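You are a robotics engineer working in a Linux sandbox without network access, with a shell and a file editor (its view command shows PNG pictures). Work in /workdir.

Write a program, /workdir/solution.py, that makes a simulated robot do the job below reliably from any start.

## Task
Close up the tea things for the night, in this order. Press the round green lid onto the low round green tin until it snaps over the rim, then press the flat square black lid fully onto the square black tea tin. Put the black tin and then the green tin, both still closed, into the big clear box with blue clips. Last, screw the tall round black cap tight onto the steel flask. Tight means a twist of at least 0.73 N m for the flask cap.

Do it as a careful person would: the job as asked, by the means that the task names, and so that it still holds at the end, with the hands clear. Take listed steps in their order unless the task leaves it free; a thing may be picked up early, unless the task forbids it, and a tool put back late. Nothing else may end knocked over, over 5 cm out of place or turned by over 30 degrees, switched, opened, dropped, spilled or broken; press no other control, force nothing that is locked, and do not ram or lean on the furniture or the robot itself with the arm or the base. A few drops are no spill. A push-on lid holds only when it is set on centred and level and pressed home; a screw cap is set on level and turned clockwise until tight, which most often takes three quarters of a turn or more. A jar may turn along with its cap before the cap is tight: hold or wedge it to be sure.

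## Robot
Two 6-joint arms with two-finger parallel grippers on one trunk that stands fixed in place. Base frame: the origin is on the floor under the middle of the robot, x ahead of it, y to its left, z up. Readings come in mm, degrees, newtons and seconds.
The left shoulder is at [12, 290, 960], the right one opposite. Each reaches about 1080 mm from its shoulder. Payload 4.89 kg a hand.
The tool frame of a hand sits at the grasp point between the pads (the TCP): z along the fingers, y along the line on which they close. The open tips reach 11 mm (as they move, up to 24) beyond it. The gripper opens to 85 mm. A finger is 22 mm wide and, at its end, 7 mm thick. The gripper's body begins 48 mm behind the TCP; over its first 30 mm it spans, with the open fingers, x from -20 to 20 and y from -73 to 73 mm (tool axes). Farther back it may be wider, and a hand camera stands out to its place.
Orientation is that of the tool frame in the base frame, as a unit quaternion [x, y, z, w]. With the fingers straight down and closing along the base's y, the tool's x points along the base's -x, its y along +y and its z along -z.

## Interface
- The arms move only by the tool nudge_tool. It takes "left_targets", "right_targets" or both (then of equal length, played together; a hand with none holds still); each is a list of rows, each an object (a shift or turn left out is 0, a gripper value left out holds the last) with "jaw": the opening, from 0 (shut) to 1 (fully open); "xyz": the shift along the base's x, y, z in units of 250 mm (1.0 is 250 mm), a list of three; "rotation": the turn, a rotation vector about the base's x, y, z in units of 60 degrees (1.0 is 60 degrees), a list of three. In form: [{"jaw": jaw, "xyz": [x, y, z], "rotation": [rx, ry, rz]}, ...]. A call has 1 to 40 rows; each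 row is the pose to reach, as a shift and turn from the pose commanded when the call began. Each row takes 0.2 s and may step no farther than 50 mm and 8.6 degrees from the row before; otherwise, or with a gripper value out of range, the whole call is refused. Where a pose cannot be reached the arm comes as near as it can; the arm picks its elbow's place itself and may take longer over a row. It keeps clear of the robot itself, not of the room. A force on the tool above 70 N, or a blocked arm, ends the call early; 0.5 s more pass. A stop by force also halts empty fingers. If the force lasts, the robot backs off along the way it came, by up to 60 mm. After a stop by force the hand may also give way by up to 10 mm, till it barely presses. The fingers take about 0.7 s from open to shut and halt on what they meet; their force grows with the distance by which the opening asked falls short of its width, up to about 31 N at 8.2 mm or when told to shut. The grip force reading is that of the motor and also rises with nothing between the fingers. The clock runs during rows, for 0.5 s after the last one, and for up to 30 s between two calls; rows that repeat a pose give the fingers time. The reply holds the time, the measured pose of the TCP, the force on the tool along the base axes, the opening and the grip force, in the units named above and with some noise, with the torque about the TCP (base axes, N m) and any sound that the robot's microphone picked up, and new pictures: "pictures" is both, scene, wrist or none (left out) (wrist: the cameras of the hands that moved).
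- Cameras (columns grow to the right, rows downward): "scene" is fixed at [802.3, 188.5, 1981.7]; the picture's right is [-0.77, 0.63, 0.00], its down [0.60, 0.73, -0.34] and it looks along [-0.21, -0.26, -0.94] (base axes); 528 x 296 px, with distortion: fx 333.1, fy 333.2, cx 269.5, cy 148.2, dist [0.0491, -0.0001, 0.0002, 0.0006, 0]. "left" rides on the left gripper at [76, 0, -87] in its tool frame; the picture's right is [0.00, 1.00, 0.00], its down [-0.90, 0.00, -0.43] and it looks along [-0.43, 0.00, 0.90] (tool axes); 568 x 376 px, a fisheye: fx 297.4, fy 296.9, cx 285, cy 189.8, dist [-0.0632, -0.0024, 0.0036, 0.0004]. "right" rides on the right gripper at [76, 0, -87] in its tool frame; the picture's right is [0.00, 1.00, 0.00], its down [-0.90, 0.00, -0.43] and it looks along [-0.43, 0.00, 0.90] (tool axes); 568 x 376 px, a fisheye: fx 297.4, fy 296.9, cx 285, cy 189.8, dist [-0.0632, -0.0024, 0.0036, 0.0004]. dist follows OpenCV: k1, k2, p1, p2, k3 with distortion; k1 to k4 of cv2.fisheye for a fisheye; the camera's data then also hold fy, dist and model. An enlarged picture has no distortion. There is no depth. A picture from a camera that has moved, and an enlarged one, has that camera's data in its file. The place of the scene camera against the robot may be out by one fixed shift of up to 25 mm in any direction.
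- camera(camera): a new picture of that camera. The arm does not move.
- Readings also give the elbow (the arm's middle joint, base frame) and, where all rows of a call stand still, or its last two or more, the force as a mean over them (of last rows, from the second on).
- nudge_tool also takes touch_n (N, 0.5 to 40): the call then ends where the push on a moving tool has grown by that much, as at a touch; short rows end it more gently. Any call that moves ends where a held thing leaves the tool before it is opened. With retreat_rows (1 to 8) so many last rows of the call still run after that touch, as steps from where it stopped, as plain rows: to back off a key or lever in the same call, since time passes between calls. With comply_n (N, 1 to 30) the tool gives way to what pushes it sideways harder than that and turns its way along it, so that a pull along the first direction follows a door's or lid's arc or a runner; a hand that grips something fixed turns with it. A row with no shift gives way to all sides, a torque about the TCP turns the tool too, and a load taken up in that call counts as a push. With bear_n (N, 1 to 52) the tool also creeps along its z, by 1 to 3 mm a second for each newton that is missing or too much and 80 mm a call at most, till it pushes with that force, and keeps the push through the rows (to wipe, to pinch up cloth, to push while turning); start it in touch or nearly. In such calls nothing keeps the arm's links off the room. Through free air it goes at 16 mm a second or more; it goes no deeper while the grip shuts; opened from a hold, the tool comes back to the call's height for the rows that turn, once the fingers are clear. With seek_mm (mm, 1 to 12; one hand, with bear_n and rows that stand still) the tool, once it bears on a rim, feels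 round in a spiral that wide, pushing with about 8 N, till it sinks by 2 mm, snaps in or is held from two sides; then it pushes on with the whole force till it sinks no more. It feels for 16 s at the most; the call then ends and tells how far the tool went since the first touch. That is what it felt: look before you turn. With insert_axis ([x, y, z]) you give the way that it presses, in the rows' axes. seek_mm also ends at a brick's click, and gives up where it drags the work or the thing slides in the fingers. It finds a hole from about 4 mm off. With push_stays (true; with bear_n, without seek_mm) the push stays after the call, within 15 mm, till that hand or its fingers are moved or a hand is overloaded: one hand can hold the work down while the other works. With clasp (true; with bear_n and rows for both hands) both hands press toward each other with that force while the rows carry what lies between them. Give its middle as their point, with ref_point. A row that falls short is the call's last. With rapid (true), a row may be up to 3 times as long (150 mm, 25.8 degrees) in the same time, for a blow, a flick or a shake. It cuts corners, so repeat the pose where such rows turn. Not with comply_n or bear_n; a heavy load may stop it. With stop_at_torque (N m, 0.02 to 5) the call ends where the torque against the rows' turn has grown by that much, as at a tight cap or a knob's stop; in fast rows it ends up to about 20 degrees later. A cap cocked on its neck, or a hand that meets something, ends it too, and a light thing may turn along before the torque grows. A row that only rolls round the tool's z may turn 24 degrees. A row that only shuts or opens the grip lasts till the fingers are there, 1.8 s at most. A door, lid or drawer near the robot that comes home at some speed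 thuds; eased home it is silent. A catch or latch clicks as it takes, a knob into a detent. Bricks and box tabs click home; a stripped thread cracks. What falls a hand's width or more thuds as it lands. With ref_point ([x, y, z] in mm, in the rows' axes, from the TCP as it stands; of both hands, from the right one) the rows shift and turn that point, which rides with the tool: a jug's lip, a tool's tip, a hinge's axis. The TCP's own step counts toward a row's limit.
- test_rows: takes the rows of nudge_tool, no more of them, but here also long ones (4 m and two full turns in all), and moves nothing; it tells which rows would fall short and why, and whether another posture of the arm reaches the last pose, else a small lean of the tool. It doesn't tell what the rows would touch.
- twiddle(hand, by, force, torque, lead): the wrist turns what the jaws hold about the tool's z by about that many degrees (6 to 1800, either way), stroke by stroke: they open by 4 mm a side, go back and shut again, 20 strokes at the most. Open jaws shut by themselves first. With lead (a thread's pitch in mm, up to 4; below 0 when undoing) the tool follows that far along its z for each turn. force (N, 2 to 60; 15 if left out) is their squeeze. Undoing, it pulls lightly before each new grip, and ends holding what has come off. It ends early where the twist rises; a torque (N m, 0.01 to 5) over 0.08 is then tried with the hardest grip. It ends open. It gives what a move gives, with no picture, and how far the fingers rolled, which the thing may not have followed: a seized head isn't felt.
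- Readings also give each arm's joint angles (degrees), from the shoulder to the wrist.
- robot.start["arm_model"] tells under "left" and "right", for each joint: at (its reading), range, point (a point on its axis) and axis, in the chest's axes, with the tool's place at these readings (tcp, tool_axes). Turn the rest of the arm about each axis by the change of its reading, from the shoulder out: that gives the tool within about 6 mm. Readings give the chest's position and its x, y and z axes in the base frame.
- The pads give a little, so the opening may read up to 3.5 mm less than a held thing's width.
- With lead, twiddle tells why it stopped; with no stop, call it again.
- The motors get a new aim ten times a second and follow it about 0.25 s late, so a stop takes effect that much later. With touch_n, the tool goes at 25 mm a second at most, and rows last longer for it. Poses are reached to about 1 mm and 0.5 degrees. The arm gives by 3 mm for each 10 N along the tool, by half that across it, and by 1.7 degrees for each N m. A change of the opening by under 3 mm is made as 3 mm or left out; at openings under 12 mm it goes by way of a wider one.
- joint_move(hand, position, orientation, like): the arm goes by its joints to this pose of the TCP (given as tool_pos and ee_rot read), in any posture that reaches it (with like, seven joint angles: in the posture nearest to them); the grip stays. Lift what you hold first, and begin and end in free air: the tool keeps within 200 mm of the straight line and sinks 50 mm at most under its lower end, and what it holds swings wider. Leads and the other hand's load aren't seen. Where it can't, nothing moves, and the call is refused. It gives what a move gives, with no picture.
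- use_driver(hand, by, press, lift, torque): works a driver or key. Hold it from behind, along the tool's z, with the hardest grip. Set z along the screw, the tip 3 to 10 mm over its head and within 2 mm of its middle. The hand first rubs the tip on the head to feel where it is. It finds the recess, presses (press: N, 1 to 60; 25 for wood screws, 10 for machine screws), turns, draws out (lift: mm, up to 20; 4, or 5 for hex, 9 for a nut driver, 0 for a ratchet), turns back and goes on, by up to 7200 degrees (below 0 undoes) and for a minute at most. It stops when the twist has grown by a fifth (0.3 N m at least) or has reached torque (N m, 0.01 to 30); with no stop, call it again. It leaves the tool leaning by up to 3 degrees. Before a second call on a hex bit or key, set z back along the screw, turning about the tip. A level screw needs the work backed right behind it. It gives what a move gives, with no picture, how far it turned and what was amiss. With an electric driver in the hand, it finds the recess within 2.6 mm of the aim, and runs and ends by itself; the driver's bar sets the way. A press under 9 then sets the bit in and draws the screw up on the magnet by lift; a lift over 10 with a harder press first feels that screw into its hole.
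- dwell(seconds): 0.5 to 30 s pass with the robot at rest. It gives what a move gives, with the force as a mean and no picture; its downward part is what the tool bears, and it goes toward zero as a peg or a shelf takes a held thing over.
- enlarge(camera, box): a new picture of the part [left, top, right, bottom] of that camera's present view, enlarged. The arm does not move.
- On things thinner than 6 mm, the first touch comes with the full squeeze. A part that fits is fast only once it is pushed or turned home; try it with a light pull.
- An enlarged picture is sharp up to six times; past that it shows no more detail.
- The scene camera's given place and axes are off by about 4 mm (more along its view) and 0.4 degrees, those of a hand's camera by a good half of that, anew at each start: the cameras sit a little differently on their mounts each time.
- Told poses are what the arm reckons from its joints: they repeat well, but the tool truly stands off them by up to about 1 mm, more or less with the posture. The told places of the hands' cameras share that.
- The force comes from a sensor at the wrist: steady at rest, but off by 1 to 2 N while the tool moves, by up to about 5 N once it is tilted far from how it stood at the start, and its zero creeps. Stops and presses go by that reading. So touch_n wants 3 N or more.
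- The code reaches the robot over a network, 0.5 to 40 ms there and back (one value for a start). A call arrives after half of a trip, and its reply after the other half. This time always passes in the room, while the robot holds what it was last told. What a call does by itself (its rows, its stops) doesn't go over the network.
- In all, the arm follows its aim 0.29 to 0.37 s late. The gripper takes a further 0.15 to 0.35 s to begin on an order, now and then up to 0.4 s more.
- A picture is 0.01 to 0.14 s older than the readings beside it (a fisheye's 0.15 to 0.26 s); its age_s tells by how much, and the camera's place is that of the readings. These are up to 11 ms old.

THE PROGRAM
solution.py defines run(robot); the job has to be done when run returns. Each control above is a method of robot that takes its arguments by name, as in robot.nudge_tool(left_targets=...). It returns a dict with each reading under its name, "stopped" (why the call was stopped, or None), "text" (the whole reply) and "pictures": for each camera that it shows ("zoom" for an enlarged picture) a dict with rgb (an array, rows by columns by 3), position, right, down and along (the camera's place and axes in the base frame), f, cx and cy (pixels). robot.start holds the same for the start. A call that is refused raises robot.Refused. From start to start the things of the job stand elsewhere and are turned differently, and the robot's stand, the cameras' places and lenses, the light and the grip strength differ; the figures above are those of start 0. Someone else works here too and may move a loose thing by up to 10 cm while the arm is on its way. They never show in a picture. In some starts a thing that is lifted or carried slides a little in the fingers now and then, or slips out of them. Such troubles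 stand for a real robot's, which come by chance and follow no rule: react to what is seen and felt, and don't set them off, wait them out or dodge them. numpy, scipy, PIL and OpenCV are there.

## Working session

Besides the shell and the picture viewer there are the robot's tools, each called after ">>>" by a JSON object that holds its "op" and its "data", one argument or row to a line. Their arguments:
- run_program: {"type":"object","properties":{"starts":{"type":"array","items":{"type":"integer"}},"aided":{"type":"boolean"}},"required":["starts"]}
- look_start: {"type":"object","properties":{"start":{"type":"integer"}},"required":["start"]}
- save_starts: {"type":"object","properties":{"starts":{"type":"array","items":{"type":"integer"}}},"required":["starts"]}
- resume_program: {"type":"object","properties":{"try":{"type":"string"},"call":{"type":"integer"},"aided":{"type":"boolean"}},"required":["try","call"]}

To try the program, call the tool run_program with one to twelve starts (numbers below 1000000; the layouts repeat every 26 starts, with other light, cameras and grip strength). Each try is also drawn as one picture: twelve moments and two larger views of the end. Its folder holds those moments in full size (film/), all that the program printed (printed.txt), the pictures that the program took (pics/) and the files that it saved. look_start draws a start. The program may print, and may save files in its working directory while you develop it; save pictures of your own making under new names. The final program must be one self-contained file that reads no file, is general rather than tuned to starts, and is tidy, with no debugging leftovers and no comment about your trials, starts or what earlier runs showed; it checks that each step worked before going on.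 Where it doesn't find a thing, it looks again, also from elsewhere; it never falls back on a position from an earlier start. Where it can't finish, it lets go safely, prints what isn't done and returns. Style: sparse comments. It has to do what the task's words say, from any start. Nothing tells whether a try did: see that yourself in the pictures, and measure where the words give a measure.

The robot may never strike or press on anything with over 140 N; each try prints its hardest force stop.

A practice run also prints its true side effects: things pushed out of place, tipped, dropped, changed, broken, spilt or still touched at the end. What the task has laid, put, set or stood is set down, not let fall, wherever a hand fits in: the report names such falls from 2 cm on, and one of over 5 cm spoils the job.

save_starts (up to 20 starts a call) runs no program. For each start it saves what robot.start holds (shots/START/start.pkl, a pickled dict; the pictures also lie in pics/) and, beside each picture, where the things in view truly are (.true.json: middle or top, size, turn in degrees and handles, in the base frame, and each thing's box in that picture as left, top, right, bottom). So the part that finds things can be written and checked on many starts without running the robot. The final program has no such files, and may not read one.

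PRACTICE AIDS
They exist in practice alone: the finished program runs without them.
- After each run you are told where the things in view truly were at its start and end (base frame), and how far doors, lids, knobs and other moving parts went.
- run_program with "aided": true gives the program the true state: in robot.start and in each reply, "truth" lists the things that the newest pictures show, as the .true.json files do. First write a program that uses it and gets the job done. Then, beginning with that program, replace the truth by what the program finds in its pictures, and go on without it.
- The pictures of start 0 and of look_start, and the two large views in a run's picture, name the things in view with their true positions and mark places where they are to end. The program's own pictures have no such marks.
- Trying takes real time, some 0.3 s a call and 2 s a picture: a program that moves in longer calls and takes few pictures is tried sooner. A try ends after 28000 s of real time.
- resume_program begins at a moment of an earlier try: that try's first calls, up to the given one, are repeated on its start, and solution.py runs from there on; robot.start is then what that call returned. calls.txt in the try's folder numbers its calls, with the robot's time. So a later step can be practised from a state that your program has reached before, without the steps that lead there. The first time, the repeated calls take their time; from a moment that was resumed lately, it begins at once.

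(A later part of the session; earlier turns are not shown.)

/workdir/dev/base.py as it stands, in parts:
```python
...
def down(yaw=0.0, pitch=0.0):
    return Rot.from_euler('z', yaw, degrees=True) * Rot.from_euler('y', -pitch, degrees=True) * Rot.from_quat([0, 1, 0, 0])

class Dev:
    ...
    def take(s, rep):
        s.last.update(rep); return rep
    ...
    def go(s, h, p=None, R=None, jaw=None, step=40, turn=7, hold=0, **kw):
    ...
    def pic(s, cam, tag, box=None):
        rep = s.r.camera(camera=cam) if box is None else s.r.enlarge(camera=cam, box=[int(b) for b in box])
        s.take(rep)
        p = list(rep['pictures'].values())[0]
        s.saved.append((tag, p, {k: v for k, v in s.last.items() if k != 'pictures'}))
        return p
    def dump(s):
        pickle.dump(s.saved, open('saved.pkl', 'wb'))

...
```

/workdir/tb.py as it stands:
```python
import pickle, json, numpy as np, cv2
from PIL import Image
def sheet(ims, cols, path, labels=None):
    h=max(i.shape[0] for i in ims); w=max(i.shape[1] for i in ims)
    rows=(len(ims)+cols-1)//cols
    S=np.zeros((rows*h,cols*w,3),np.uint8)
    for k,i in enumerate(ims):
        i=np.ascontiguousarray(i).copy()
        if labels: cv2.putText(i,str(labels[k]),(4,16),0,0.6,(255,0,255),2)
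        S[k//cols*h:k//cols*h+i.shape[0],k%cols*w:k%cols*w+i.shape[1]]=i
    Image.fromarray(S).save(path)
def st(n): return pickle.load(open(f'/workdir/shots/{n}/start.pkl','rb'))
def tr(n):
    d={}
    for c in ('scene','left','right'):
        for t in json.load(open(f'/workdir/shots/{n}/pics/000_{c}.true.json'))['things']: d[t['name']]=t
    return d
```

View /workdir/pics/a.png

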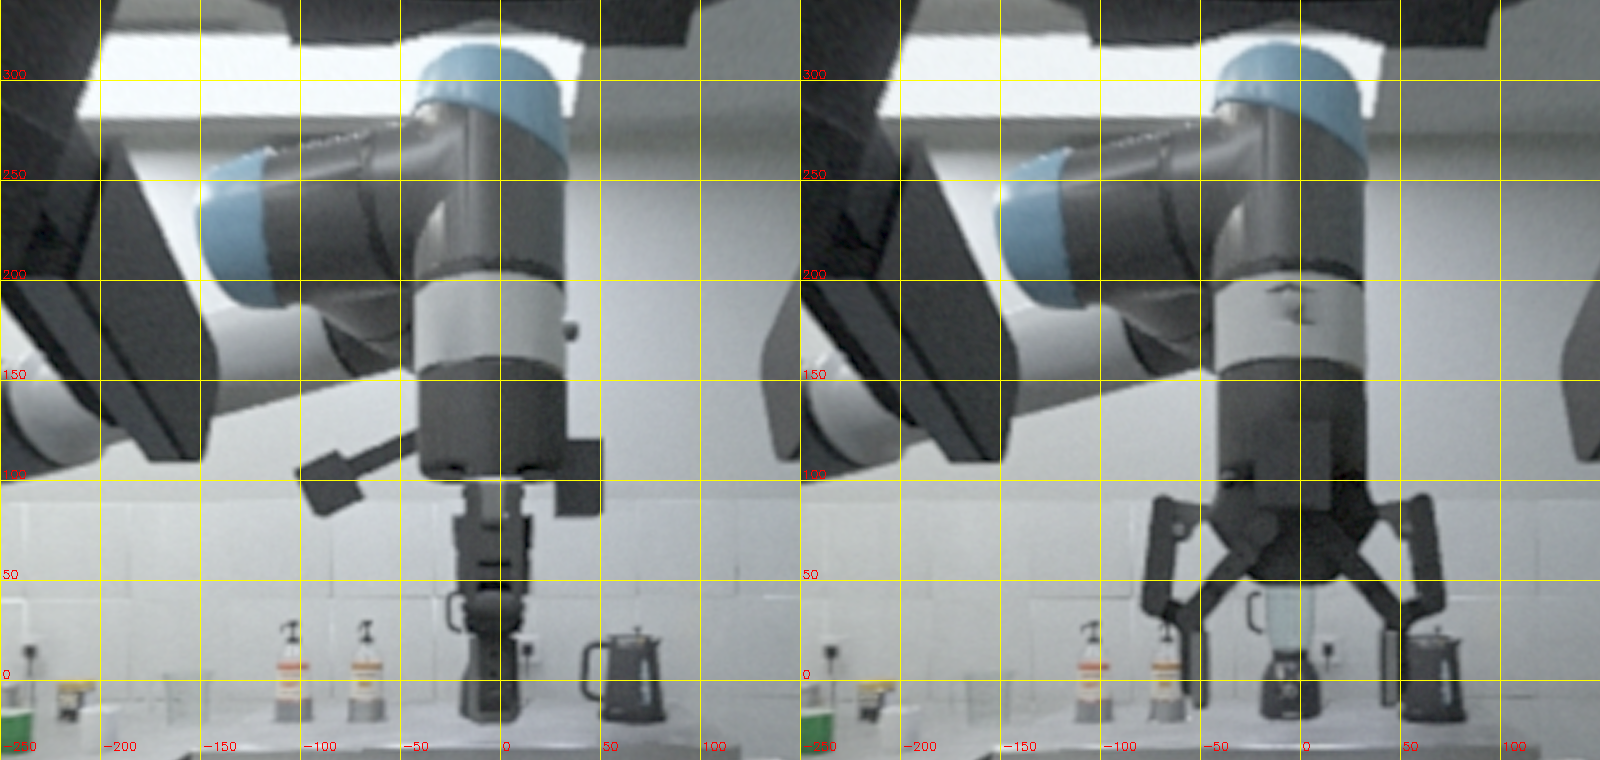

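```bash
cd /workdir; cat > dev/kin.py <<'E'
import numpy as np
BASE = np.array([60., 420., 960.]); UPPER, FORE, SIDE, WRIST, TOOL = 425., 392.2, 134., 100., 242.
UP = np.array([0., 0., 1.])
def ik(hand, P, R, flip=False):
    m = np.array([1., 1. if hand == 'left' else -1., 1.])
    P = np.atleast_2d(P) * m; R = R.reshape(-1, 3, 3)
    t, x = R[:, :, 2] * m, R[:, :, 0] * m
    w3 = P - TOOL * t - BASE
    d = np.hypot(w3[:, 0], w3[:, 1])
    az = np.arctan2(w3[:, 1], w3[:, 0]) + np.arcsin(np.clip(SIDE / d, -1, 1))
    r = np.stack([np.cos(az), np.sin(az), 0 * az], 1); n = np.cross(UP, r)
    e = np.cross(t, n); s = np.linalg.norm(e, axis=1) * (-1 if flip else 1)
    e = e / s[:, None]
    q5 = np.arctan2(s, -(n * t).sum(1))
    w2 = w3 - WRIST * e
    a, b = (w2 * r).sum(1), w2[:, 2]
    L = np.hypot(a, b)
    q3 = np.arccos(np.clip((L * L - UPPER ** 2 - FORE ** 2) / (2 * UPPER * FORE), -1, 1))
    q2 = np.arctan2(a, b) - np.arctan2(FORE * np.sin(q3), UPPER + FORE * np.cos(q3))
    q4 = (np.arctan2(e[:, 2], (e * r).sum(1)) + q2 + q3 + 1.3) % (2 * np.pi) - 1.3
    q6 = np.arctan2((np.cross(-e, x) * -t).sum(1), (-e * x).sum(1))
    return np.degrees(np.stack([-az, q2, q3, q4, q5, q6], 1)), UPPER + FORE - L
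E
python3 -c "
import sys; sys.path[:0]=['/workdir','/workdir/dev']
from tb import *; from base import *; from kin import *
np.set_printoptions(precision=1,suppress=True)
S=pickle.load(open('runs/003_start0/saved.pkl','rb'))+pickle.load(open('runs/002_start0/saved.pkl','rb'))
for t,c,l in S[::9]+S[-1:]:
  for h in ('left','right'):
    q,m=ik(h,np.array(l[h+'_tool_pos']),Rot.from_quat(l[h+'_ee_rot']).as_matrix())
    print(h,q[0]-np.delete(l[h+'_joint angles'],2),m)
for az in (10,20,30,40,50,60):
  print(az,ik('right',np.array([710,145,1040.]),down(az,80).as_matrix()))
print(ik('left',np.array([710,145,1160.]),down(0,0).as_matrix()))
"
cat dev/base.py > solution.py; cat >> solution.py <<'E'

def brief(rep, h='left'):
    o = 'right_' if h == 'left' else 'left_'
    return ' | '.join(l for l in rep['text'].split('\n') if not any(k in l for k in (o, 'chest', 'elbow', 'truth'))).replace(h + '_', '')
def thing(d, *names):
    return [(t['name'], t['centre'], t['yaw'], t['tilt']) for t in d.last['truth'] if t['name'] in names]

def run(robot):
    d = Dev(robot); h = 'left'
    F = np.array([710., 145, 1130]); C = np.array([700., 30, 896])
    d.go('right', [420, -250, 1250], down(0))
    d.go(h, [500, 0, 1250], down(0))
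    d.go(h, [C[0], C[1], 1200], down(-90 * .99))
    d.go(h, C + [0, 0, 40], down(-89), hold=2)
    d.go(h, C + [0, 0, -12], down(-89), hold=2, step=20)
    print(brief(d.go(h, None, None, jaw=0, hold=3)))
    d.pic(h, 'capgrip')
    d.go(h, [C[0], C[1], 1200], down(-89))
    d.go(h, [550, 250, 1220], down(0))
    R = down(45, 80); z = R.apply([0, 0, 1]); G = np.array([F[0], F[1], 1040.])
    d.go('right', G - 200 * z + [0, 0, 100], R)
    print(brief(d.go('right', G - 100 * z, R, hold=2), 'right'))
    d.pic('right', 'flask')
    print(brief(d.go('right', G - 2 * z, R, hold=2, step=10, touch_n=4), 'right'))
    print(brief(d.go('right', None, None, jaw=0, hold=3), 'right'))
    d.pic('right', 'flaskgrip')
    d.go(h, F + [0, 0, 70], down(60), hold=2)
    d.go(h, F + [0, 0, 50], down(60), hold=2)
    d.pic(h, 'capover'); print(thing(d, 'flask cap', 'steel flask'))
    print(brief(d.go(h, F + [0, 0, -10], down(60), step=3, touch_n=4)))
    d.pic(h, 'capon'); print(thing(d, 'flask cap', 'steel flask'))
    d.pic('right', 'caponr')
    d.dump()
    for i in range(3):
        r = d.take(robot.twiddle(hand=h, by=360, force=30, torque=0.9, lead=3))
        print(brief(r)); print([k for k in r if not k.startswith(('left', 'right'))])
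        d.pic(h, 'tw'); print(thing(d, 'flask cap', 'steel flask'))
    d.dump()
E
```

```text
left [-0.  -0.   0.   0.  -0.   0.1] [286.6]
right [ 0.  -0.   0.1  0.1 -0.   0. ] [219.4]
left [-0.  -0.1  0.1  0.  -0.1 -0. ] [153.]
right [ 0.  -0.1  0.   0.1 -0.  -0. ] [245.2]
left [-0.  -0.1  0.1  0.  -0.   0.1] [230.5]
right [ 0.  -0.1  0.   0.  -0.  -0. ] [245.1]
left [-0.  -0.1  0.2  0.1 -0.  -0. ] [85.3]
right [ 0.  -0.1  0.   0.  -0.  -0. ] [245.1]
left [-0.   0.   0.1  0.1 -0.1 -0. ] [239.7]
right [ 0.  -0.1  0.   0.  -0.  -0. ] [245.1]
left [-0.  -0.1  0.1  0.1  0.  -0. ] [287.1]
right [ 0.  -0.1  0.   0.1 -0.  -0. ] [245.2]
left [-0.   0.  -0.  -0.1  0.1  0.1] [184.]
right [-0.1 -0.  -0.  -0.  -0.  -0.1] [195.3]
left [-0.   0.   0.  -0.1 -0.   0.1] [122.1]
right [-0.1 -0.   0.1  0.1 -0.2 -0.1] [125.5]
left [-0.   0.   0.  -0.1 -0.   0.1] [122.1]
right [-0.1 -0.   0.1  0.1 -0.2 -0.1] [125.5]
10 (array([[ 40. ,  50.7,  78. , 207.2, 119.5,   5.7]]), array([182.]))
20 (array([[ 36.6,  48.3,  82.9, 210.9, 106.4,   3. ]]), array([204.5]))
30 (array([[ 32.8,  46.8,  86.1, 212.9,  92.8,   0.5]]), array([219.6]))
40 (array([[ 29. ,  46.2,  87.4, 213.4,  79.1,  -1.9]]), array([226.]))
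50 (array([[ 25.2,  46.4,  86.9, 212.3,  65.6,  -4.6]]), array([223.3]))
60 (array([[ 22. ,  47.5,  84.5, 209.4,  52.6,  -7.7]]), array([212.1]))
(array([[12. , 29.2, 50.4, 79.6, 90. , 12. ]]), array([77.6]))
```

>>> {"op": "run_program", "data": {
  "starts": [12],
  "aided": true
}}

```text
start 12: the program ran to its end; ended at 47 s after 27 calls; force stops 0; side effects: clip box was pushed out of place; clip box is still touched; flask is still touched; picture: runs/004_start12/film.png
truly, at the start (base frame, mm): matcha tin middle [491.0, 392.0, 872.0], turned 97.0 degrees; tea tin middle [861.0, 323.0, 906.0], turned 145.0 degrees; clip box middle [746.0, -200.0, 900.0], turned -90.0 degrees; steel flask middle [710.0, 145.0, 990.0], turned -98.0 degrees
truly, at the end (base frame, mm): matcha tin middle [491.0, 392.0, 872.0], turned 97.0 degrees; tea tin middle [861.0, 323.0, 906.0], turned 145.0 degrees; clip box middle [796.0, -190.0, 900.0], turned -100.0 degrees; steel flask middle [710.0, 145.0, 990.0], turned -98.0 degrees; flask cap middle [700.0, 30.0, 873.0], turned -90.0 degrees; matcha tin lid middle [550.0, 110.0, 856.0], turned -90.0 degrees; left box clip middle [820.0, -79.0, 922.0], turned to 196.6 degrees (shut 0.0, open 198.0); lid middle [600.0, 420.0, 859.0], turned -90.0 degrees; middle bench drawer middle [561.0, 115.0, 724.0], slid to 0.0 (shut 0.0, open 340.0); china spoon middle [722.0, -213.0, 859.0], turned 167.0 degrees; paper-wrapped straw middle [822.0, -193.0, 857.0], turned -10.0 degrees; black straw middle [846.0, -200.0, 864.0], turned -62.0 degrees; black straw middle [870.0, -196.0, 864.0], turned -60.0 degrees; black straw middle [831.0, -209.0, 857.0], turned -9.0 degrees; black straw middle [860.0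, -201.0, 864.0], turned -61.0 degrees; paper-wrapped straw middle [817.0, -238.0, 857.0], turned 1.0 degrees
truly, parts that move: left box clip turns from 0 (shut) to 198 (open) degrees: 196.7 at the start, 196.6 to 196.7 on the way, 196.6 at the end; right box clip turns from 0 (shut) to 198 (open) degrees: 196.7 at the start, 196.7 to 196.7 on the way, 196.7 at the end; middle bench drawer slides from 0 (shut) to 340 (open) mm: 0 at the start, 0 to 0 on the way, 0 at the end
ee_rot: [-0.501, 0.866, -0.002, -0.001] | ft_force: [0.2, 0.5, -0.1] | moment: [-0.07, 0.02, 0.0] | grip_width: 0.0 | finger_force: 16.0 | joint angles: [11.9, 28.2, 0.0, 57.7, 86.1, 89.8, 71.9] | left joints allow a turn about the tool's z of: [240.0, -100.0] | hardest press of base, trunk or arm so far: 75 N | stops so far: 1
[('steel flask', [710.0, 145.0, 990.0], -98.0, 0), ('flask cap', [700.0, 30.0, 873.0], -90.0, 0)]
t: 42.3 | tool_pos: [710.2, 145.5, 1120.6] | ee_rot: [-0.501, 0.866, -0.002, -0.001] | ft_force: [0.3, 0.3, 0.4] | mean force: [-0.02, 0.41, 0.4] | moment: [-0.04, 0.02, 0.01] | grip_width: 0.0 | finger_force: 15.4 | joint angles: [11.9, 28.2, 0.0, 57.7, 86.1, 89.8, 71.9] | hardest press of base, trunk or arm so far: 75 N | stops so far: 1 | fingers rolled: 0.0 | strokes: 0 | stopped: the jaws are shut, and hold nothing
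['stopped', 'text', 't', 'chest position', 'chest axes', 'hardest press of base, trunk or arm so far', 'stops so far', 'fingers rolled', 'strokes', 'truth', 'pictures']
[('steel flask', [710.0, 145.0, 990.0], -98.0, 0), ('flask cap', [700.0, 30.0, 873.0], -90.0, 0)]
t: 44.5 | tool_pos: [710.2, 145.5, 1120.6] | ee_rot: [-0.501, 0.866, -0.002, -0.001] | ft_force: [-0.1, 0.7, 0.4] | mean force: [0.03, 0.4, 0.38] | moment: [-0.11, -0.03, 0.01] | grip_width: 0.0 | finger_force: 15.8 | joint angles: [11.9, 28.2, 0.0, 57.7, 86.1, 89.8, 71.9] | hardest press of base, trunk or arm so far: 75 N | stops so far: 1 | fingers rolled: 0.0 | strokes: 0 | stopped: the jaws are shut, and hold nothing
['stopped', 'text', 't', 'chest position', 'chest axes', 'hardest press of base, trunk or arm so far', 'stops so far', 'fingers rolled', 'strokes', 'truth', 'pictures']
[('steel flask', [710.0, 145.0, 990.0], -98.0, 0), ('flask cap', [700.0, 30.0, 873.0], -90.0, 0)]
t: 46.7 | tool_pos: [710.3, 145.5, 1120.6] | ee_rot: [-0.501, 0.866, -0.002, -0.001] | ft_force: [0.1, 0.8, 0.6] | mean force: [0.03, 0.39, 0.38] | moment: [-0.11, 0.0, 0.0] | grip_width: 0.0 | finger_force: 15.0 | joint angles: [11.9, 28.2, 0.0, 57.7, 86.1, 89.8, 71.9] | hardest press of base, trunk or arm so far: 75 N | stops so far: 1 | fingers rolled: 0.0 | strokes: 0 | stopped: the jaws are shut, and hold nothing
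['stopped', 'text', 't', 'chest position', 'chest axes', 'hardest press of base, trunk or arm so far', 'stops so far', 'fingers rolled', 'strokes', 'truth', 'pictures']
[('steel flask', [710.0, 145.0, 990.0], -98.0, 0), ('flask cap', [700.0, 30.0, 873.0], -90.0, 0)]
```

```bash
cd /workdir; head -12 runs/004_start12/printed.txt | cut -c1-700
```

```text
STOP stopped in row 3 (left hand): the arm was blocked (forearm on something outside); the commanded pose is now the measured one
t: 13.9 | tool_pos: [701.0, 29.4, 959.7] | ee_rot: [0.699, 0.715, 0.007, 0.015] | ft_force: [0.1, 0.0, 0.2] | mean force: [0.33, -0.24, -0.06] | moment: [-0.04, -0.01, -0.01] | grip_width: 0.0 | finger_force: 15.6 | joint angles: [21.1, 36.5, 0.0, 68.8, 107.1, 90.1, -67.5] | left joints allow a turn about the tool's z of: [100.0, -240.0] | hardest press of base, trunk or arm so far: 75 N | stops so far: 1
t: 24.4 | tool_pos: [640.0, 75.8, 1056.4] | ee_rot: [-0.294, 0.707, 0.249, 0.593] | ft_force: [0.0, -0.1, 1.2] | mean force: [0.42, 0.87, 1.26] | moment: [-0.18, 0.19, -0.07] | grip_width: 85.1 | finger_force: 0.1 | joint angles: [23.5, 35.4, 0.0, 106.2, 220.9, 68.4, -3.7] | right joints allow a turn about the tool's z of: [170.0, -170.0] | hardest press of base, trunk or arm so far: 75 N | stops so far: 1
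t: 29.4 | tool_pos: [708.9, 142.8, 1041.0] | ee_rot: [-0.291, 0.708, 0.247, 0.594] | ft_force: [0.3, 0.3, 1.1] | mean force: [0.05, 0.29, 1.1] | moment: [-0.18, 0.18, -0.07] | grip_width: 85.1 | finger_force: 0.0 | joint angles: [27.0, 46.0, 0.0, 87.8, 213.3, 72.4, -3.0] | right joints allow a turn about the tool's z of: [170.0, -170.0] | the right forearm leant on something, up to 5 N | hardest press of base, trunk or arm so far: 75 N | stops so far: 1
t: 31.3 | tool_pos: [708.6, 142.6, 1041.1] | ee_rot: [-0.292, 0.706, 0.245, 0.596] | ft_force: [0.3, 0.1, 1.5] | mean force: [-0.04, 0.1, 1.71] | moment: [-0.17, 0.17, -0.02] | grip_width: 77.2 | finger_force: 27.4 | joint angles: [27.0, 46.0, 0.0, 87.9, 213.7, 72.5, -3.2] | right joints allow a turn about the tool's z of: [170.0, -170.0] | the right forearm leant on something, up to 5 N | hardest press of base, trunk or arm so far: 75 N | stops so far: 1
[('steel flask', [710.0, 145.0, 990.0], -98.0, 0), ('flask cap', [700.0, 30.0, 873.0], -90.0, 0)]
t: 40.1 | tool_pos: [710.3, 145.5, 1120.7] | ee_rot: [-0.501, 0.866, -0.002, -0.001] | ft_force: [0.2, 0.5, -0.1] | moment: [-0.07, 0.02, 0.0] | grip_width: 0.0 | finger_force: 16.0 | joint angles: [11.9, 28.2, 0.0, 57.7, 86.1, 89.8, 71.9] | left joints allow a turn about the tool's z of: [240.0, -100.0] | hardest press of base, trunk or arm so far: 75 N | stops so far: 1
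[('steel flask', [710.0, 145.0, 990.0], -98.0, 0), ('flask cap', [700.0, 30.0, 873.0], -90.0, 0)]
t: 42.3 | tool_pos: [710.2, 145.5, 1120.6] | ee_rot: [-0.501, 0.866, -0.002, -0.001] | ft_force: [0.3, 0.3, 0.4] | mean force: [-0.02, 0.41, 0.4] | moment: [-0.04, 0.02, 0.01] | grip_width: 0.0 | finger_force: 15.4 | joint angles: [11.9, 28.2, 0.0, 57.7, 86.1, 89.8, 71.9] | hardest press of base, trunk or arm so far: 75 N | stops so far: 1 | fingers rolled: 0.0 | strokes: 0 | stopped: the jaws are shut, and hold nothing
['stopped', 'text', 't', 'chest position', 'chest axes', 'hardest press of base, trunk or arm so far', 'stops so far', 'fingers rolled', 'strokes', 'truth', 'pictures']
[('steel flask', [710.0, 145.0, 990.0], -98.0, 0), ('flask cap', [700.0, 30.0, 873.0], -90.0, 0)]
t: 44.5 | tool_pos: [710.2, 145.5, 1120.6] | ee_rot: [-0.501, 0.866, -0.002, -0.001] | ft_force: [-0.1, 0.7, 0.4] | mean force: [0.03, 0.4, 0.38] | moment: [-0.11, -0.03, 0.01] | grip_width: 0.0 | finger_force: 15.8 | joint angles: [11.9, 28.2, 0.0, 57.7, 86.1, 89.8, 71.9] | hardest press of base, trunk or arm so far: 75 N | stops so far: 1 | fingers rolled: 0.0 | strokes: 0 | stopped: the jaws are shut, and hold nothing
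```

View /workdir/runs/004_start12/film.png

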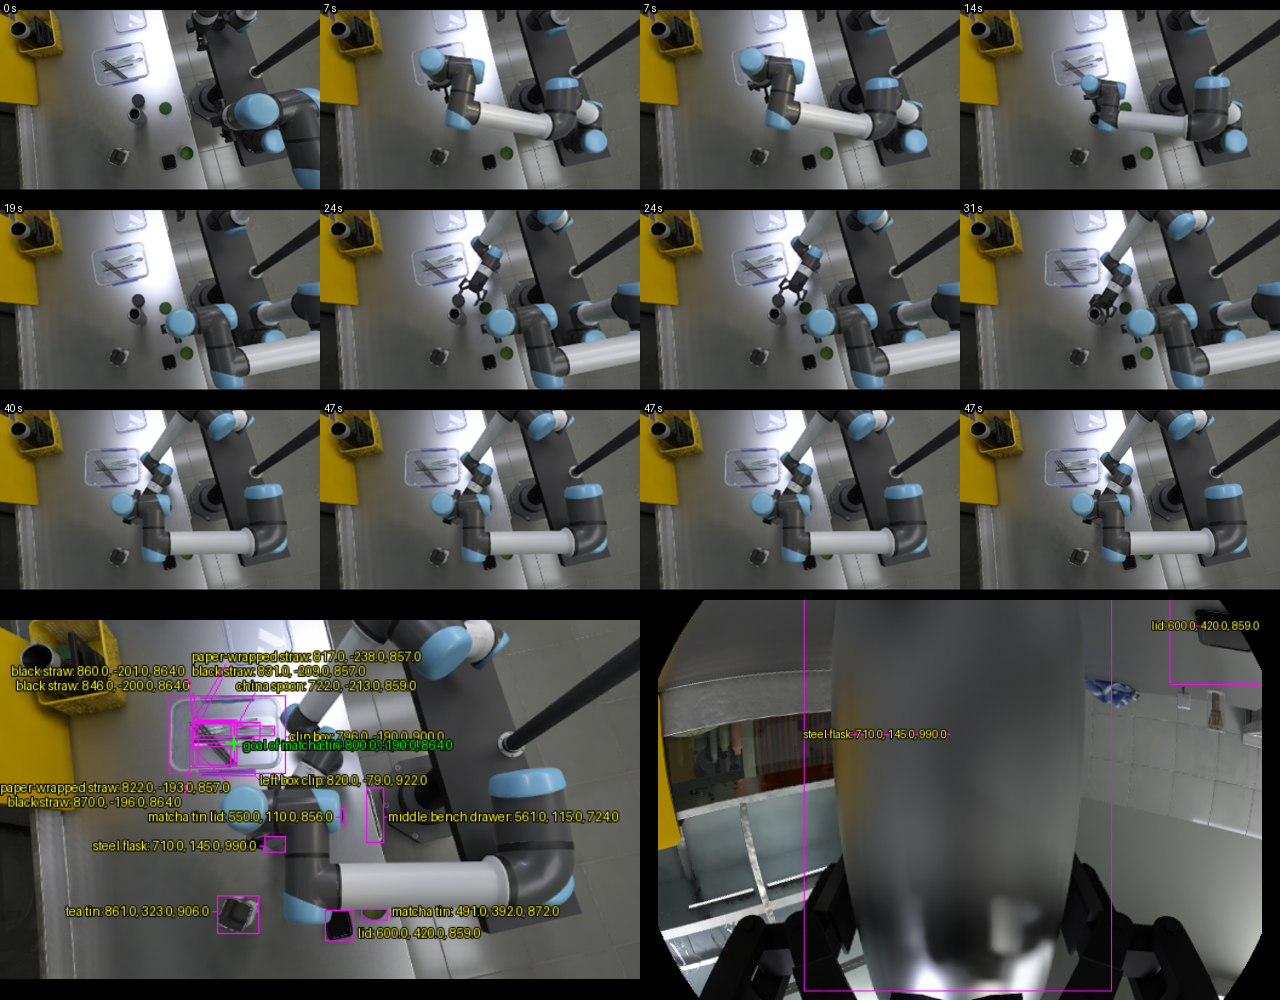

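```bash
cd /workdir; mkdir -p src; cat > src/00_head.py <<'E'
"""Close the two tea tins, put them into the clip box, and screw the cap onto the flask."""
import math
from dataclasses import dataclass, replace

import cv2
import numpy as np
from scipy.ndimage import gaussian_filter1d, map_coordinates
from scipy.optimize import least_squares
from scipy.spatial import Delaunay
from scipy.spatial.transform import Rotation

HANDS = ("left", "right")
UP = np.array([0.0, 0.0, 1.0])
BENCH = 850.0
OPEN = 85.0


class Trouble(Exception):
    """A step did not go as planned."""


def other(hand):
    return HANDS[hand == "left"]


def wrap(angle, period=360.0):
    return (angle + period / 2) % period - period / 2


def turn2(angle):
    c, s = math.cos(math.radians(angle)), math.sin(math.radians(angle))
    return np.array([[c, -s], [s, c]])
E
cat > src/10_things.py <<'E'


# ---------------------------------------------------------------- things

@dataclass(frozen=True)
class Shape:
    """An upright prism with a rounded rectangle for its outline (mm)."""
    half_x: float
    half_y: float
    corner: float
    height: float

    @property
    def round(self):
        return self.corner >= self.half_x

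    def outline(self, count):
        """Evenly spaced points of the outline, and their outward normals."""
        a, b, c = self.half_x - self.corner, self.half_y - self.corner, self.corner
        angle = np.radians(np.concatenate([np.linspace(q, q + 90, 31) for q in (0, 90, 180, 270)] + [[360]]))
        centre = np.repeat([[a, b], [-a, b], [-a, -b], [a, -b], [a, b]], [31, 31, 31, 31, 1], axis=0)
        points = centre + c * np.c_[np.cos(angle), np.sin(angle)]
        run = np.r_[0, np.cumsum(np.linalg.norm(np.diff(points, axis=0), axis=1) + 1e-9)]
        at = (np.arange(count) + 0.5) / count * run[-1]
        angle = np.interp(at, run, angle)
        points = np.c_[np.interp(at, run, points[:, 0]), np.interp(at, run, points[:, 1])]
        return points, np.c_[np.cos(angle), np.sin(angle)]

    def distance(self, x, y):
        x, y = np.abs(x) - self.half_x + self.corner, np.abs(y) - self.half_y + self.corner
        return np.hypot(np.maximum(x, 0), np.maximum(y, 0)) + np.minimum(np.maximum(x, y), 0) - self.corner


def disc(diameter, height):
    return Shape(diameter / 2, diameter / 2, diameter / 2, height)


def square(side, corner, height):
    return Shape(side / 2, side / 2, corner, height)


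@dataclass(frozen=True)
class Kind:
    body: Shape     # what a finger meets
    rim: Shape      # the top edge that a camera sees, at its height
    colour: str
    depth: float    # how far below the top the fingertips grip


KINDS = {
    "green lid": Kind(disc(79, 13), disc(77, 12.5), "green", 11.5),
    "green tin": Kind(disc(72, 44), disc(71, 44), "green", 28),
    "closed green tin": Kind(disc(79, 48), disc(77, 47.5), "green", 22),
    "black lid": Kind(square(82, 14, 18), square(77, 14, 17), "black", 16),
    "black tin": Kind(square(74, 12, 113), square(72, 12, 113), "black", 30),
    "closed black tin": Kind(square(82, 14, 117), square(77, 14, 116), "black", 26),
    "cap": Kind(disc(75, 46), disc(73, 46), "black", 27),
    "flask": Kind(disc(78, 280), disc(56, 280), "steel", 0),
    "capped flask": Kind(disc(78, 290), disc(73, 290), "black", 27),
    "box": Kind(Shape(168, 120, 35, 100), Shape(162, 110, 35, 100), "clear", 0),
}


@dataclass(frozen=True)
class Thing:
    kind: str
    x: float
    y: float
    yaw: float = 0.0
    foot: float = BENCH

    @property
    def body(self):
        return KINDS[self.kind].body

    @property
    def rim(self):
        return KINDS[self.kind].rim

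    @property
    def xy(self):
        return np.array([self.x, self.y])

    @property
    def top(self):
        return self.foot + self.body.height

    def local(self, xy):
        return (xy - self.xy) @ turn2(self.yaw)

    def distance(self, points):
        at = self.local(points[..., :2])
        side, above = self.body.distance(at[..., 0], at[..., 1]), points[..., 2] - self.top
        return np.hypot(np.maximum(side, 0), np.maximum(above, 0)) + np.minimum(np.maximum(side, above), 0)

    def hull(self):
        """Points on the surface."""
        ring = self.body.outline(16)[0] @ turn2(self.yaw).T + self.xy
        levels = np.linspace(self.foot, self.top, 2 + int(self.body.height // 60))
        return np.concatenate([np.c_[ring, np.full(len(ring), z)] for z in levels])
E
cat > src/20_arm.py <<'E'


# ---------------------------------------------------------------- arm geometry
# A pose is (x, y, z, spin, pitch, lean): fingers down, leant about x, pitched about y, spun about z.

FINGERS_DOWN = Rotation.from_quat([0, 1, 0, 0])
SHOULDER = np.array([60.0, 420.0, 960.0])
UPPER_ARM, FOREARM, WRIST_SIDE, WRIST, TOOL = 425.0, 392.0, 134.0, 100.0, 242.0
JOINT_LOW = np.array([-100, -60, 14, -55, 25, -168])
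JOINT_HIGH = np.array([100, 105, 150, 262, 155, 168])


def mirror(hand):
    return np.array([1.0, 1.0 if hand == "left" else -1.0, 1.0])


def make_pose(xy, z, spin=0.0, pitch=0.0, lean=0.0):
    return np.array([xy[0], xy[1], z, spin, pitch, lean], float)


def raised(pose, dz):
    return pose + [0, 0, dz, 0, 0, 0]


def rotation(pose):
    return Rotation.from_euler("ZYX", pose[..., 3:] * [1, -1, 1], degrees=True) * FINGERS_DOWN


def pose_of(position, rot):
    return np.r_[position, (rot * FINGERS_DOWN.inv()).as_euler("ZYX", degrees=True) * [1, -1, 1]]


def bearing(hand, xy):
    d = xy - (SHOULDER * mirror(hand))[:2]
    return math.degrees(math.atan2(d[1], d[0]))


def unwound(hand, pose):
    """The same pose, its spin counted the way that the last joint has to turn to it."""
    reach = max(np.linalg.norm(pose[:2] - (SHOULDER * mirror(hand))[:2]), 2 * WRIST_SIDE)
    middle = bearing(hand, pose[:2]) + mirror(hand)[1] * math.degrees(math.asin(WRIST_SIDE / reach))
    return np.r_[pose[:3], middle + wrap(pose[3] - middle), pose[4:]]


def tip_reach(opening):
    return 11 + 13 * math.sqrt(max(0.0, 1 - (opening / OPEN) ** 2))


def hand_balls(opening):
    """Balls (x, y, z, radius) that cover the hand, in tool axes: those of the fingers, and the rest."""
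    h, tip = opening / 2, tip_reach(opening)
    fingers = [(x, s * (h + out), tip - back, r) for s in (-1, 1) for x in (-7, 7)
               for out, back, r in ((4, 4, 4.5), (4, 13, 5), (7, 24, 7), (9, 35, 9))]
    rest = [(x, s * y, z, 16) for s in (-1, 1) for x in (-7, 7)
            for y, z in ((h + 20, tip - 50), (h / 2 + 41, tip - 70), (58, -82))]
    rest += [(0, y, -68, 21) for y in (-22, 0, 22)]
    rest += [(0, 0, -125, 46), (0, 0, -160, 46), (-42, 0, -101, 30), (82, 0, -98, 27), (55, 0, -112, 20)]
    return np.array(fingers, float), np.array(rest, float)


def arm_links(hand, poses):
    """For each pose: whether the arm reaches it, the tool's axes, and balls that cover the arm."""
    m = mirror(hand)
    axes = rotation(poses).as_matrix()
    along, across = axes[:, :, 2] * m, axes[:, :, 0] * m
    wrist3 = poses[:, :3] * m - TOOL * along - SHOULDER
    span = np.hypot(wrist3[:, 0], wrist3[:, 1])
    azimuth = np.arctan2(wrist3[:, 1], wrist3[:, 0]) + np.arcsin(np.minimum(WRIST_SIDE / span, 1))
    out = np.c_[np.cos(azimuth), np.sin(azimuth), 0 * azimuth]
    side = np.c_[-out[:, 1], out[:, 0], out[:, 2]]
    link = np.cross(along, side)
    sine = np.linalg.norm(link, axis=1) + 1e-9
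    link /= sine[:, None]
    wrist2 = wrist3 - WRIST * link
    a, b = (wrist2 * out).sum(1), wrist2[:, 2]
    bend = np.arccos(np.clip((a * a + b * b - UPPER_ARM ** 2 - FOREARM ** 2) / (2 * UPPER_ARM * FOREARM), -1, 1))
    lift = np.arctan2(a, b) - np.arctan2(FOREARM * np.sin(bend), UPPER_ARM + FOREARM * np.cos(bend))
    nod = np.arctan2(link[:, 2], (link * out).sum(1)) + lift + bend
    roll = np.arctan2((np.cross(link, across) * along).sum(1), -(link * across).sum(1))
    joints = np.degrees(np.c_[-azimuth, lift, bend, nod, np.arctan2(sine, -(side * along).sum(1)), roll])
    reached = ((joints > JOINT_LOW) & (joints < JOINT_HIGH)).all(1) & (span > 260)
    elbow = UPPER_ARM * (np.sin(lift)[:, None] * out + np.cos(lift)[:, None] * UP)
    wrist1 = wrist2 + WRIST_SIDE * side
    limbs = [(-138 * side, elbow - 138 * side, 6, 70), (elbow - 150 * side, elbow + 10 * side, 3, 72),
             (elbow - 7 * side, wrist1 - 7 * side, 10, 54), (wrist1 + 22 * side, wrist2, 5, 54),
             (wrist2 - 25 * link, wrist3, 4, 54), (wrist3 - 35 * along, wrist3 + 50 * along, 3, 52)]
    centres = np.stack([p + (q - p) * t for p, q, count, _ in limbs for t in np.linspace(0, 1, count)], 1)
    radii = np.concatenate([np.full(count, float(r)) for _, _, count, r in limbs])
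    return reached, axes, (centres + SHOULDER) * m, radii


def robot_balls(hand, poses, balls):
    reached, axes, centres, radii = arm_links(hand, poses)
    tool = poses[:, None, :3] + balls[:, :3] @ axes.transpose(0, 2, 1)
    return reached, np.concatenate([tool, centres], 1), np.r_[balls[:, 3], radii]


def sampled(corners, step=20.0):
    """Poses along straight legs, about a step apart; a degree counts as 3 mm."""
    poses = [corners[0][None]]
    for a, b in zip(corners, corners[1:]):
        count = max(1, math.ceil(leg_length(a, b) / step))
        poses.append(a + (b - a) * np.arange(1, count + 1)[:, None] / count)
    return np.concatenate(poses)


def leg_length(a, b):
    d = b - a
    return math.hypot(math.hypot(*d[:3]), 3 * math.hypot(*d[3:]))


class Space:
    """The room as one arm meets it."""

    def __init__(self, hand, things, other_pose=None, opening=OPEN, load=None, target=None):
        self.hand, self.things, self.target = hand, list(things), target
        fingers, rest = hand_balls(opening)
        carried = np.zeros((0, 4)) if load is None else np.c_[load, np.zeros(len(load))]
        self.balls = np.concatenate([fingers, carried, rest])
        self.touching, self.in_hand = len(fingers) + len(carried), len(self.balls)
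        self.other = None
        if other_pose is not None:
            balls = np.concatenate(hand_balls(OPEN))
            _, centres, radii = robot_balls(other(hand), other_pose[None], balls[balls[:, 3] > 8])
            self.other = centres[0], radii

    def gaps(self, poses, bench=False):
        """The least gap at each pose (-inf out of reach). The fingers and their load may touch the
        target, and the bench too unless `bench` is set."""
        poses = np.atleast_2d(poses)
        reached, centres, radii = robot_balls(self.hand, poses, self.balls)
        gap = centres[..., 2] - BENCH
        if not bench:
            gap[:, :self.touching] = np.inf
        for thing in self.things:
            gap = np.minimum(gap, thing.distance(centres))
        if self.target is not None:
            gap[:, self.in_hand - 5:] = np.minimum(gap, self.target.distance(centres))[:, self.in_hand - 5:]
        gap = (gap - radii).min(1)
        if self.other is not None:
            theirs, their_radii = self.other
            ours, our_radii = centres[:, radii > 8], radii[radii > 8]
            apart = (ours ** 2).sum(2)[..., None] - 2 * ours @ theirs.T + (theirs ** 2).sum(1)
            gap = np.minimum(gap, (np.sqrt(apart) - their_radii - our_radii[:, None]).min((1, 2)) - 10)
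        return np.where(reached, gap, -np.inf)

    def gap(self, *corners):
        return self.gaps(sampled(corners, 12.0)).min()

    def route(self, start, goal, keep_low=False):
        """Corners of a short, clear way between two poses, or None."""
        start, goal = unwound(self.hand, start), unwound(self.hand, goal)
        ends = self.gaps(np.array([start, goal]), bench=True)
        if ends[1] == -np.inf:
            return None
        shoulder = (SHOULDER * mirror(self.hand))[:2]
        rng = np.random.default_rng(0)

        def via(pose, z, pull=0.0, spin=None):
            inward = (shoulder - pose[:2]) / np.linalg.norm(shoulder - pose[:2])
            return np.r_[pose[:2] + pull * inward, max(z, pose[2]), pose[3] if spin is None else spin, pose[4:]]

        def length(way):
            climb = max(p[2] for p in way) - max(start[2], goal[2])
            return sum(leg_length(a, b) + 15 for a, b in zip(way, way[1:])) + (4 * climb if keep_low else 0)

        def penalty(way):
            poses = sampled(way)
            gaps = self.gaps(poses, bench=True)
            run = np.arange(len(poses)) * 20.0
            need = np.minimum(np.minimum(ends[0] - 1 + 0.06 * run, ends[1] - 1 + 0.06 * run[::-1]), 12)
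            if (gaps[1:] < np.maximum(need[1:], -40)).any():
                return np.inf
            return 0.08 * (np.clip(28 - gaps[1:], 0, 40) ** 2).sum()

        low = min(start[2], goal[2])
        levels = low + np.array([0, 25, 50, 90, 140, 200, 270, 340])
        plain = [[start, goal]] + [[start, via(start, z, pull), via(goal, z, pull), goal]
                                   for z in levels for pull in (0, 120)]
        best, best_cost = None, np.inf
        for batch in range(8):
            ways = plain if batch == 0 else []
            for _ in range(0 if batch == 0 else 90):
                z = rng.choice(levels)
                middle = start + (goal - start) * rng.uniform()
                middle[:3] = np.r_[middle[:2] + rng.normal(0, 70 + 20 * batch, 2), z]
                middle[3:] = start[3:] + (goal[3:] - start[3:]) * rng.choice([0, 0.5, 1])
                ends_up = [via(p, p[2] + (z - p[2]) * rng.choice([0, 0.5, 1]), rng.choice([0, 0, 60, 160]))
                           for p in (start, goal)]
                ways.append([start, ends_up[0], middle, ends_up[1], goal])
            for way in sorted(([w[0]] + [b for a, b in zip(w, w[1:]) if leg_length(a, b) > 0.01] for w in ways),
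                              key=length):
                if length(way) >= best_cost:
                    break
                cost = length(way) + penalty(way)
                if cost < best_cost:
                    best, best_cost = way, cost
            if best is not None and (batch >= 2 or best_cost < length([start, goal]) + 250):
                break
        return best
E
cat > src/30_robot.py <<'E'


# ---------------------------------------------------------------- the robot's calls

class Body:
    """Sends motions and keeps the newest readings."""

    def __init__(self, robot):
        self.robot = robot
        self.readings = dict(robot.start)
        self.aim = {hand: self.pose(hand) for hand in HANDS}

    def call(self, name, **args):
        try:
            reply = getattr(self.robot, name)(**args)
        except self.robot.Refused as refusal:
            raise Trouble(f"{name} was refused: {refusal}") from refusal
        self.readings.update(reply)
        return reply

    def pose(self, hand):
        rot = Rotation.from_quat(self.readings[f"{hand}_ee_rot"])
        return unwound(hand, pose_of(self.readings[f"{hand}_tool_pos"], rot))

    def width(self, hand):
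        return self.readings[f"{hand}_grip_width"]

    def play(self, hand, poses, jaw=None, **options):
        """One call through the poses."""
        origin, back = self.aim[hand][:3], rotation(self.aim[hand]).inv()
        rows = [{"xyz": ((pose[:3] - origin) / 250).tolist(),
                 "rotation": ((rotation(pose) * back).as_rotvec(degrees=True) / 60).tolist(),
                 **({} if jaw is None else {"jaw": jaw})} for pose in poses]
        reply = self.call("nudge_tool", **{f"{hand}_targets": rows}, **options)
        there = self.pose(hand)
        astray = np.linalg.norm(there[:3] - poses[-1][:3]) > 8
        self.aim[hand] = there if reply["stopped"] or astray or "bear_n" in options else unwound(hand, poses[-1])
        return reply

    def follow(self, hand, corners, step=36.0, **options):
        """Go along straight legs, easing into and out of each."""
        poses, at = [], self.aim[hand]
        for corner in corners:
            corner = unwound(hand, corner)
            d = corner - at
            steps = max(np.linalg.norm(d[:3]) / step, np.abs(d[3:]).sum() / min(8.0, step / 4))
            speeds = np.r_[0.4, np.ones(max(0, math.ceil(steps - 0.8))), 0.4]
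            poses += [at + d * t for t in np.cumsum(speeds) / speeds.sum()]
            at = corner
        poses.append(at)
        while poses:
            count = min(len(poses), 40)
            swing = np.abs(np.array(poses[:count])[:, 3:] - self.aim[hand][3:]).sum(1)
            count = max(1, int((np.maximum.accumulate(swing) < 170).sum()))
            reply = self.play(hand, poses[:count], **options)
            if reply["stopped"]:
                raise Trouble(f"the {hand} arm was {reply['stopped']}")
            poses = poses[count:]
        if np.linalg.norm(self.pose(hand)[:3] - at[:3]) > 8:
            raise Trouble(f"the {hand} arm fell short")

    def settle(self, hand, pose, within=0.35):
        """Trim the aim until the measured pose is the wanted one."""
        for _ in range(4):
            now = self.pose(hand)
            shift, turn = pose[:3] - now[:3], rotation(pose) * rotation(now).inv()
            if np.linalg.norm(shift[:2]) < within and math.degrees(turn.magnitude()) < 1.5 * within:
                break
            aim = self.aim[hand]
            self.play(hand, [pose_of(aim[:3] + 0.8 * shift, turn ** 0.8 * rotation(aim))] * 2)

    def feel(self, hand, shift, force, step=4.0):
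        """Move straight until the push has grown by `force`; the reply's "stopped" tells of a touch."""
        count = min(40, max(1, math.ceil(np.linalg.norm(shift) / step)))
        poses = [self.aim[hand] + np.r_[shift, 0, 0, 0] * (i + 1) / count for i in range(count)]
        return self.play(hand, poses, touch_n=force)

    def jaws(self, hand, opening):
        self.play(hand, [self.aim[hand]] * 3, jaw=opening / OPEN)
        return self.width(hand)
E
cat > build.sh <<'E'
#!/bin/bash
cd /workdir; cat src/[0-9]*.py > solution.py
E
chmod +x build.sh
cat > dev/test_cap.py <<'E'

import pickle
def brief(rep, h='left'):
    o = 'right_' if h == 'left' else 'left_'
    return ' | '.join(l for l in rep['text'].split('\n') if not any(k in l for k in (o, 'chest', 'elbow', 'truth', 'allow', 'so far'))).replace(h + '_', '')
SAVED = []
def pic(b, h, tag, *names):
    rep = b.call('camera', camera=h)
    SAVED.append((tag, rep['pictures'][h], {k: v for k, v in rep.items() if k != 'pictures'}))
    pickle.dump(SAVED, open('saved.pkl', 'wb'))
    print(tag, [(t['name'], t['centre'], t['yaw'], t['tilt']) for t in rep['truth'] if t['name'] in names])
def go(b, W, h, pose, load=None, **kw):
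    way = Space(h, W.values(), b.pose(other(h)), load=load).route(b.aim[h], pose, keep_low=load is not None)
    print('way', h, None if way is None else np.round(way).tolist())
    b.follow(h, way[1:], **kw)
def load_of(thing, pose):
    return rotation(pose).inv().apply(thing.hull() - pose[:3])

def run(robot):
    b = Body(robot)
    W = dict(gt=Thing('green tin', 494, 424), bt=Thing('black tin', 811, 297, -73), box=Thing('box', 746, -250), fl=Thing('flask', 743, 185),
             gl=Thing('green lid', 550, 60), bl=Thing('black lid', 600, 370), cap=Thing('cap', 700, -20))
    go(b, W, 'left', make_pose((330, 480), 1250))
    h = 'right'
    go(b, W, h, make_pose((760, -250), 1120, 0, 0)); pic(b, h, 'box')
    go(b, W, h, make_pose((830, -250), 1050, 90, 0)); pic(b, h, 'box')
    go(b, W, h, make_pose((700, -20), 960, 0)); pic(b, h, 'cap')
    go(b, W, h, make_pose((700, -20), 960, 80)); pic(b, h, 'cap')
    b.feel(h, [0, 0, -80], 5)
    print(b.jaws(h, 0)); cap = W.pop('cap'); load = load_of(cap, b.pose(h))
    b.follow(h, [raised(b.aim[h], 40)]); pic(b, h, 'cap', 'flask cap')
    go(b, W, h, make_pose((480, -300), 1100, 0), load)
    h = 'left'
    go(b, W, h, make_pose((743, 185), 1180, 0)); pic(b, h, 'mouth')
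    go(b, W, h, make_pose((743, 185), 1180, -90)); pic(b, h, 'mouth')
    G = make_pose((743, 185), 1045, -25, 76); z = rotation(G).apply(UP)
    G[:3] -= 2 * z
    pre = G - np.r_[90 * z[:2], 0, 0, 0, 0]
    go(b, W, h, pre); pic(b, h, 'pre')
    print(brief(b.feel(h, (G - pre)[:3], 4), h))
    print(b.jaws(h, 0)); fl = W.pop('fl'); load = load_of(fl, b.pose(h))
    b.follow(h, [raised(b.aim[h], 15)], step=8); print(brief(b.call('dwell', seconds=0.5), h)); pic(b, h, 'lift', 'steel flask')
    go(b, W, h, b.aim[h] + [-23, -175, 0, -12, 0, 0], load, step=20)
    print(brief(b.feel(h, [0, 0, -25], 6, 2), h))
    pic(b, h, 'set', 'steel flask')
    W['fl'] = Thing('flask', 720, 10)
    h = 'right'
    go(b, W, h, make_pose((660, -30), 1195, 100), load_of(cap, make_pose((700, -20), 880, 80))); pic(b, h, 'over', 'steel flask', 'flask cap')
E
cat src/00_head.py src/10_things.py src/20_arm.py src/30_robot.py dev/test_cap.py > solution.py
```

```text
(no output)
```

>>> {"op": "run_program", "data": {
  "starts": [13],
  "aided": true
}}

```text
start 13: the program ran to its end; ended at 60 s after 30 calls; force stops 0; side effects: flask is still touched; flask/cap is still touched; picture: runs/005_start13/film.png
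truly, at the start (base frame, mm): matcha tin middle [494.0, 424.0, 872.0], turned -113.0 degrees; tea tin middle [811.0, 297.0, 906.0], turned -73.0 degrees; clip box middle [746.0, -250.0, 900.0], turned -90.0 degrees; steel flask middle [743.0, 185.0, 990.0], turned 64.0 degrees; matcha tin lid middle [550.0, 60.0, 856.0], turned -90.0 degrees
truly, at the end (base frame, mm): matcha tin middle [494.0, 424.0, 872.0], turned -113.0 degrees; tea tin middle [811.0, 297.0, 906.0], turned -73.0 degrees; clip box middle [746.0, -250.0, 900.0], turned -90.0 degrees; steel flask middle [720.0, 10.0, 990.0], turned 52.0 degrees; flask cap middle [660.0, -31.0, 1186.0], turned -74.0 degrees; left box clip middle [750.0, -137.0, 922.0], turned to 196.7 degrees (shut 0.0, open 198.0); matcha tin lid middle [550.0, 60.0, 856.0], turned -90.0 degrees; paper-wrapped straw middle [772.0, -249.0, 857.0], turned 0.0 degrees; black straw middle [819.0, -243.0, 864.0], turned -50.0 degrees; black straw middle [797.0, -252.0, 864.0], turned -52.0 degrees; black straw middle [810.0, -250.0, 864.0], turned -51.0 degrees; black straw middle [783.0, -263.0, 857.0], turned 2.0 degrees; china spoon middle [678.0, -286.0, 859.0], turned 178.0 degrees; paper-wrapped straw middle [775.0, -293.0, 857.0], turned 11.0 degrees; middle bench drawer middle [561.0, 65.0, 724.0], slid to 0.0 (shut 0.0, open 340.0); paper-wrapped straw middle [777.0, -307.0, 857.0], turned 11.0 degrees
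truly, parts that move: left box clip turns from 0 (shut) to 198 (open) degrees: 196.7 at the start, 196.7 to 196.7 on the way, 196.7 at the end; right box clip turns from 0 (shut) to 198 (open) degrees: 196.7 at the start, 196.7 to 196.7 on the way, 196.7 at the end; middle bench drawer slides from 0 (shut) to 340 (open) mm: 0 at the start, 0 to 0 on the way, 0 at the end
way left [[319.0, 221.0, 1341.0, -0.0, 0.0, 0.0], [330.0, 480.0, 1250.0, 0.0, 0.0, 0.0]]
way right [[385.0, -47.0, 1241.0, 0.0, -0.0, -0.0], [760.0, -250.0, 1120.0, -0.0, 0.0, 0.0]]
box []
way right [[760.0, -250.0, 1120.0, -0.0, 0.0, 0.0], [830.0, -250.0, 1050.0, 90.0, 0.0, 0.0]]
box []
way right [[830.0, -250.0, 1050.0, 90.0, 0.0, 0.0], [700.0, -20.0, 960.0, 0.0, 0.0, 0.0]]
cap []
way right [[700.0, -20.0, 960.0, 0.0, 0.0, 0.0], [700.0, -20.0, 960.0, 80.0, 0.0, 0.0]]
cap []
74.8
cap [('flask cap', [700.0, -20.0, 913.0], -90.0, 0)]
way right [[700.0, -20.0, 920.0, 80.0, 0.0, 0.0], [700.0, -20.0, 970.0, 80.0, 0.0, 0.0], [480.0, -300.0, 1100.0, 0.0, 0.0, 0.0]]
way left [[330.0, 480.0, 1250.0, 0.0, 0.0, 0.0], [743.0, 185.0, 1180.0, 0.0, 0.0, 0.0]]
mouth []
way left [[743.0, 185.0, 1180.0, 0.0, 0.0, 0.0], [743.0, 185.0, 1180.0, -90.0, 0.0, 0.0]]
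mouth []
way left [[743.0, 185.0, 1180.0, -90.0, 0.0, 0.0], [662.0, 223.0, 1135.0, -25.0, 76.0, 0.0], [662.0, 223.0, 1045.0, -25.0, 76.0, 0.0]]
pre []
t: 46.0 | tool_pos: [741.0, 185.6, 1045.3] | ee_rot: [0.171, 0.77, -0.133, 0.601] | ft_force: [-0.3, 2.3, -1.4] | moment: [-0.21, -0.17, -0.28] | grip_width: 85.2 | finger_force: 0.1 | joint angles: [0.2, 30.3, 0.0, 114.2, 219.1, 65.9, -6.5]
77.5
t: 51.6 | tool_pos: [741.4, 185.4, 1059.7] | ee_rot: [0.171, 0.77, -0.133, 0.601] | ft_force: [-0.4, 1.9, -2.0] | mean force: [-0.41, 1.92, -1.92] | moment: [-0.22, -0.23, -0.24] | grip_width: 77.5 | finger_force: 27.5 | joint angles: [0.2, 28.6, 0.0, 113.9, 217.0, 66.0, -6.5]
lift [('steel flask', [743.0, 185.0, 991.0], 64.0, 0)]
way left [[741.0, 186.0, 1060.0, -25.0, 76.0, 0.0], [718.0, 11.0, 1060.0, -37.0, 76.0, 0.0]]
t: 56.0 | tool_pos: [718.2, 10.7, 1058.9] | ee_rot: [0.25, 0.746, -0.196, 0.585] | ft_force: [0.0, 2.8, -4.7] | moment: [-0.2, -0.14, -0.29] | grip_width: 77.5 | finger_force: 28.0 | joint angles: [15.3, 34.0, 0.0, 104.2, 213.4, 69.0, -5.4] | stopped in row 5 (left hand): the force on the tool changed by as much as was asked; the commanded pose now lies on the row's line, as far along as the tool got
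set [('steel flask', [720.0, 9.0, 990.0], 52.0, 0)]
way right [[480.0, -300.0, 1100.0, 0.0, 0.0, 0.0], [660.0, -30.0, 1195.0, 100.0, 0.0, 0.0]]
over [('steel flask', [720.0, 10.0, 990.0], 52.0, 0), ('flask cap', [660.0, -31.0, 1186.0], -74.0, 0)]
```

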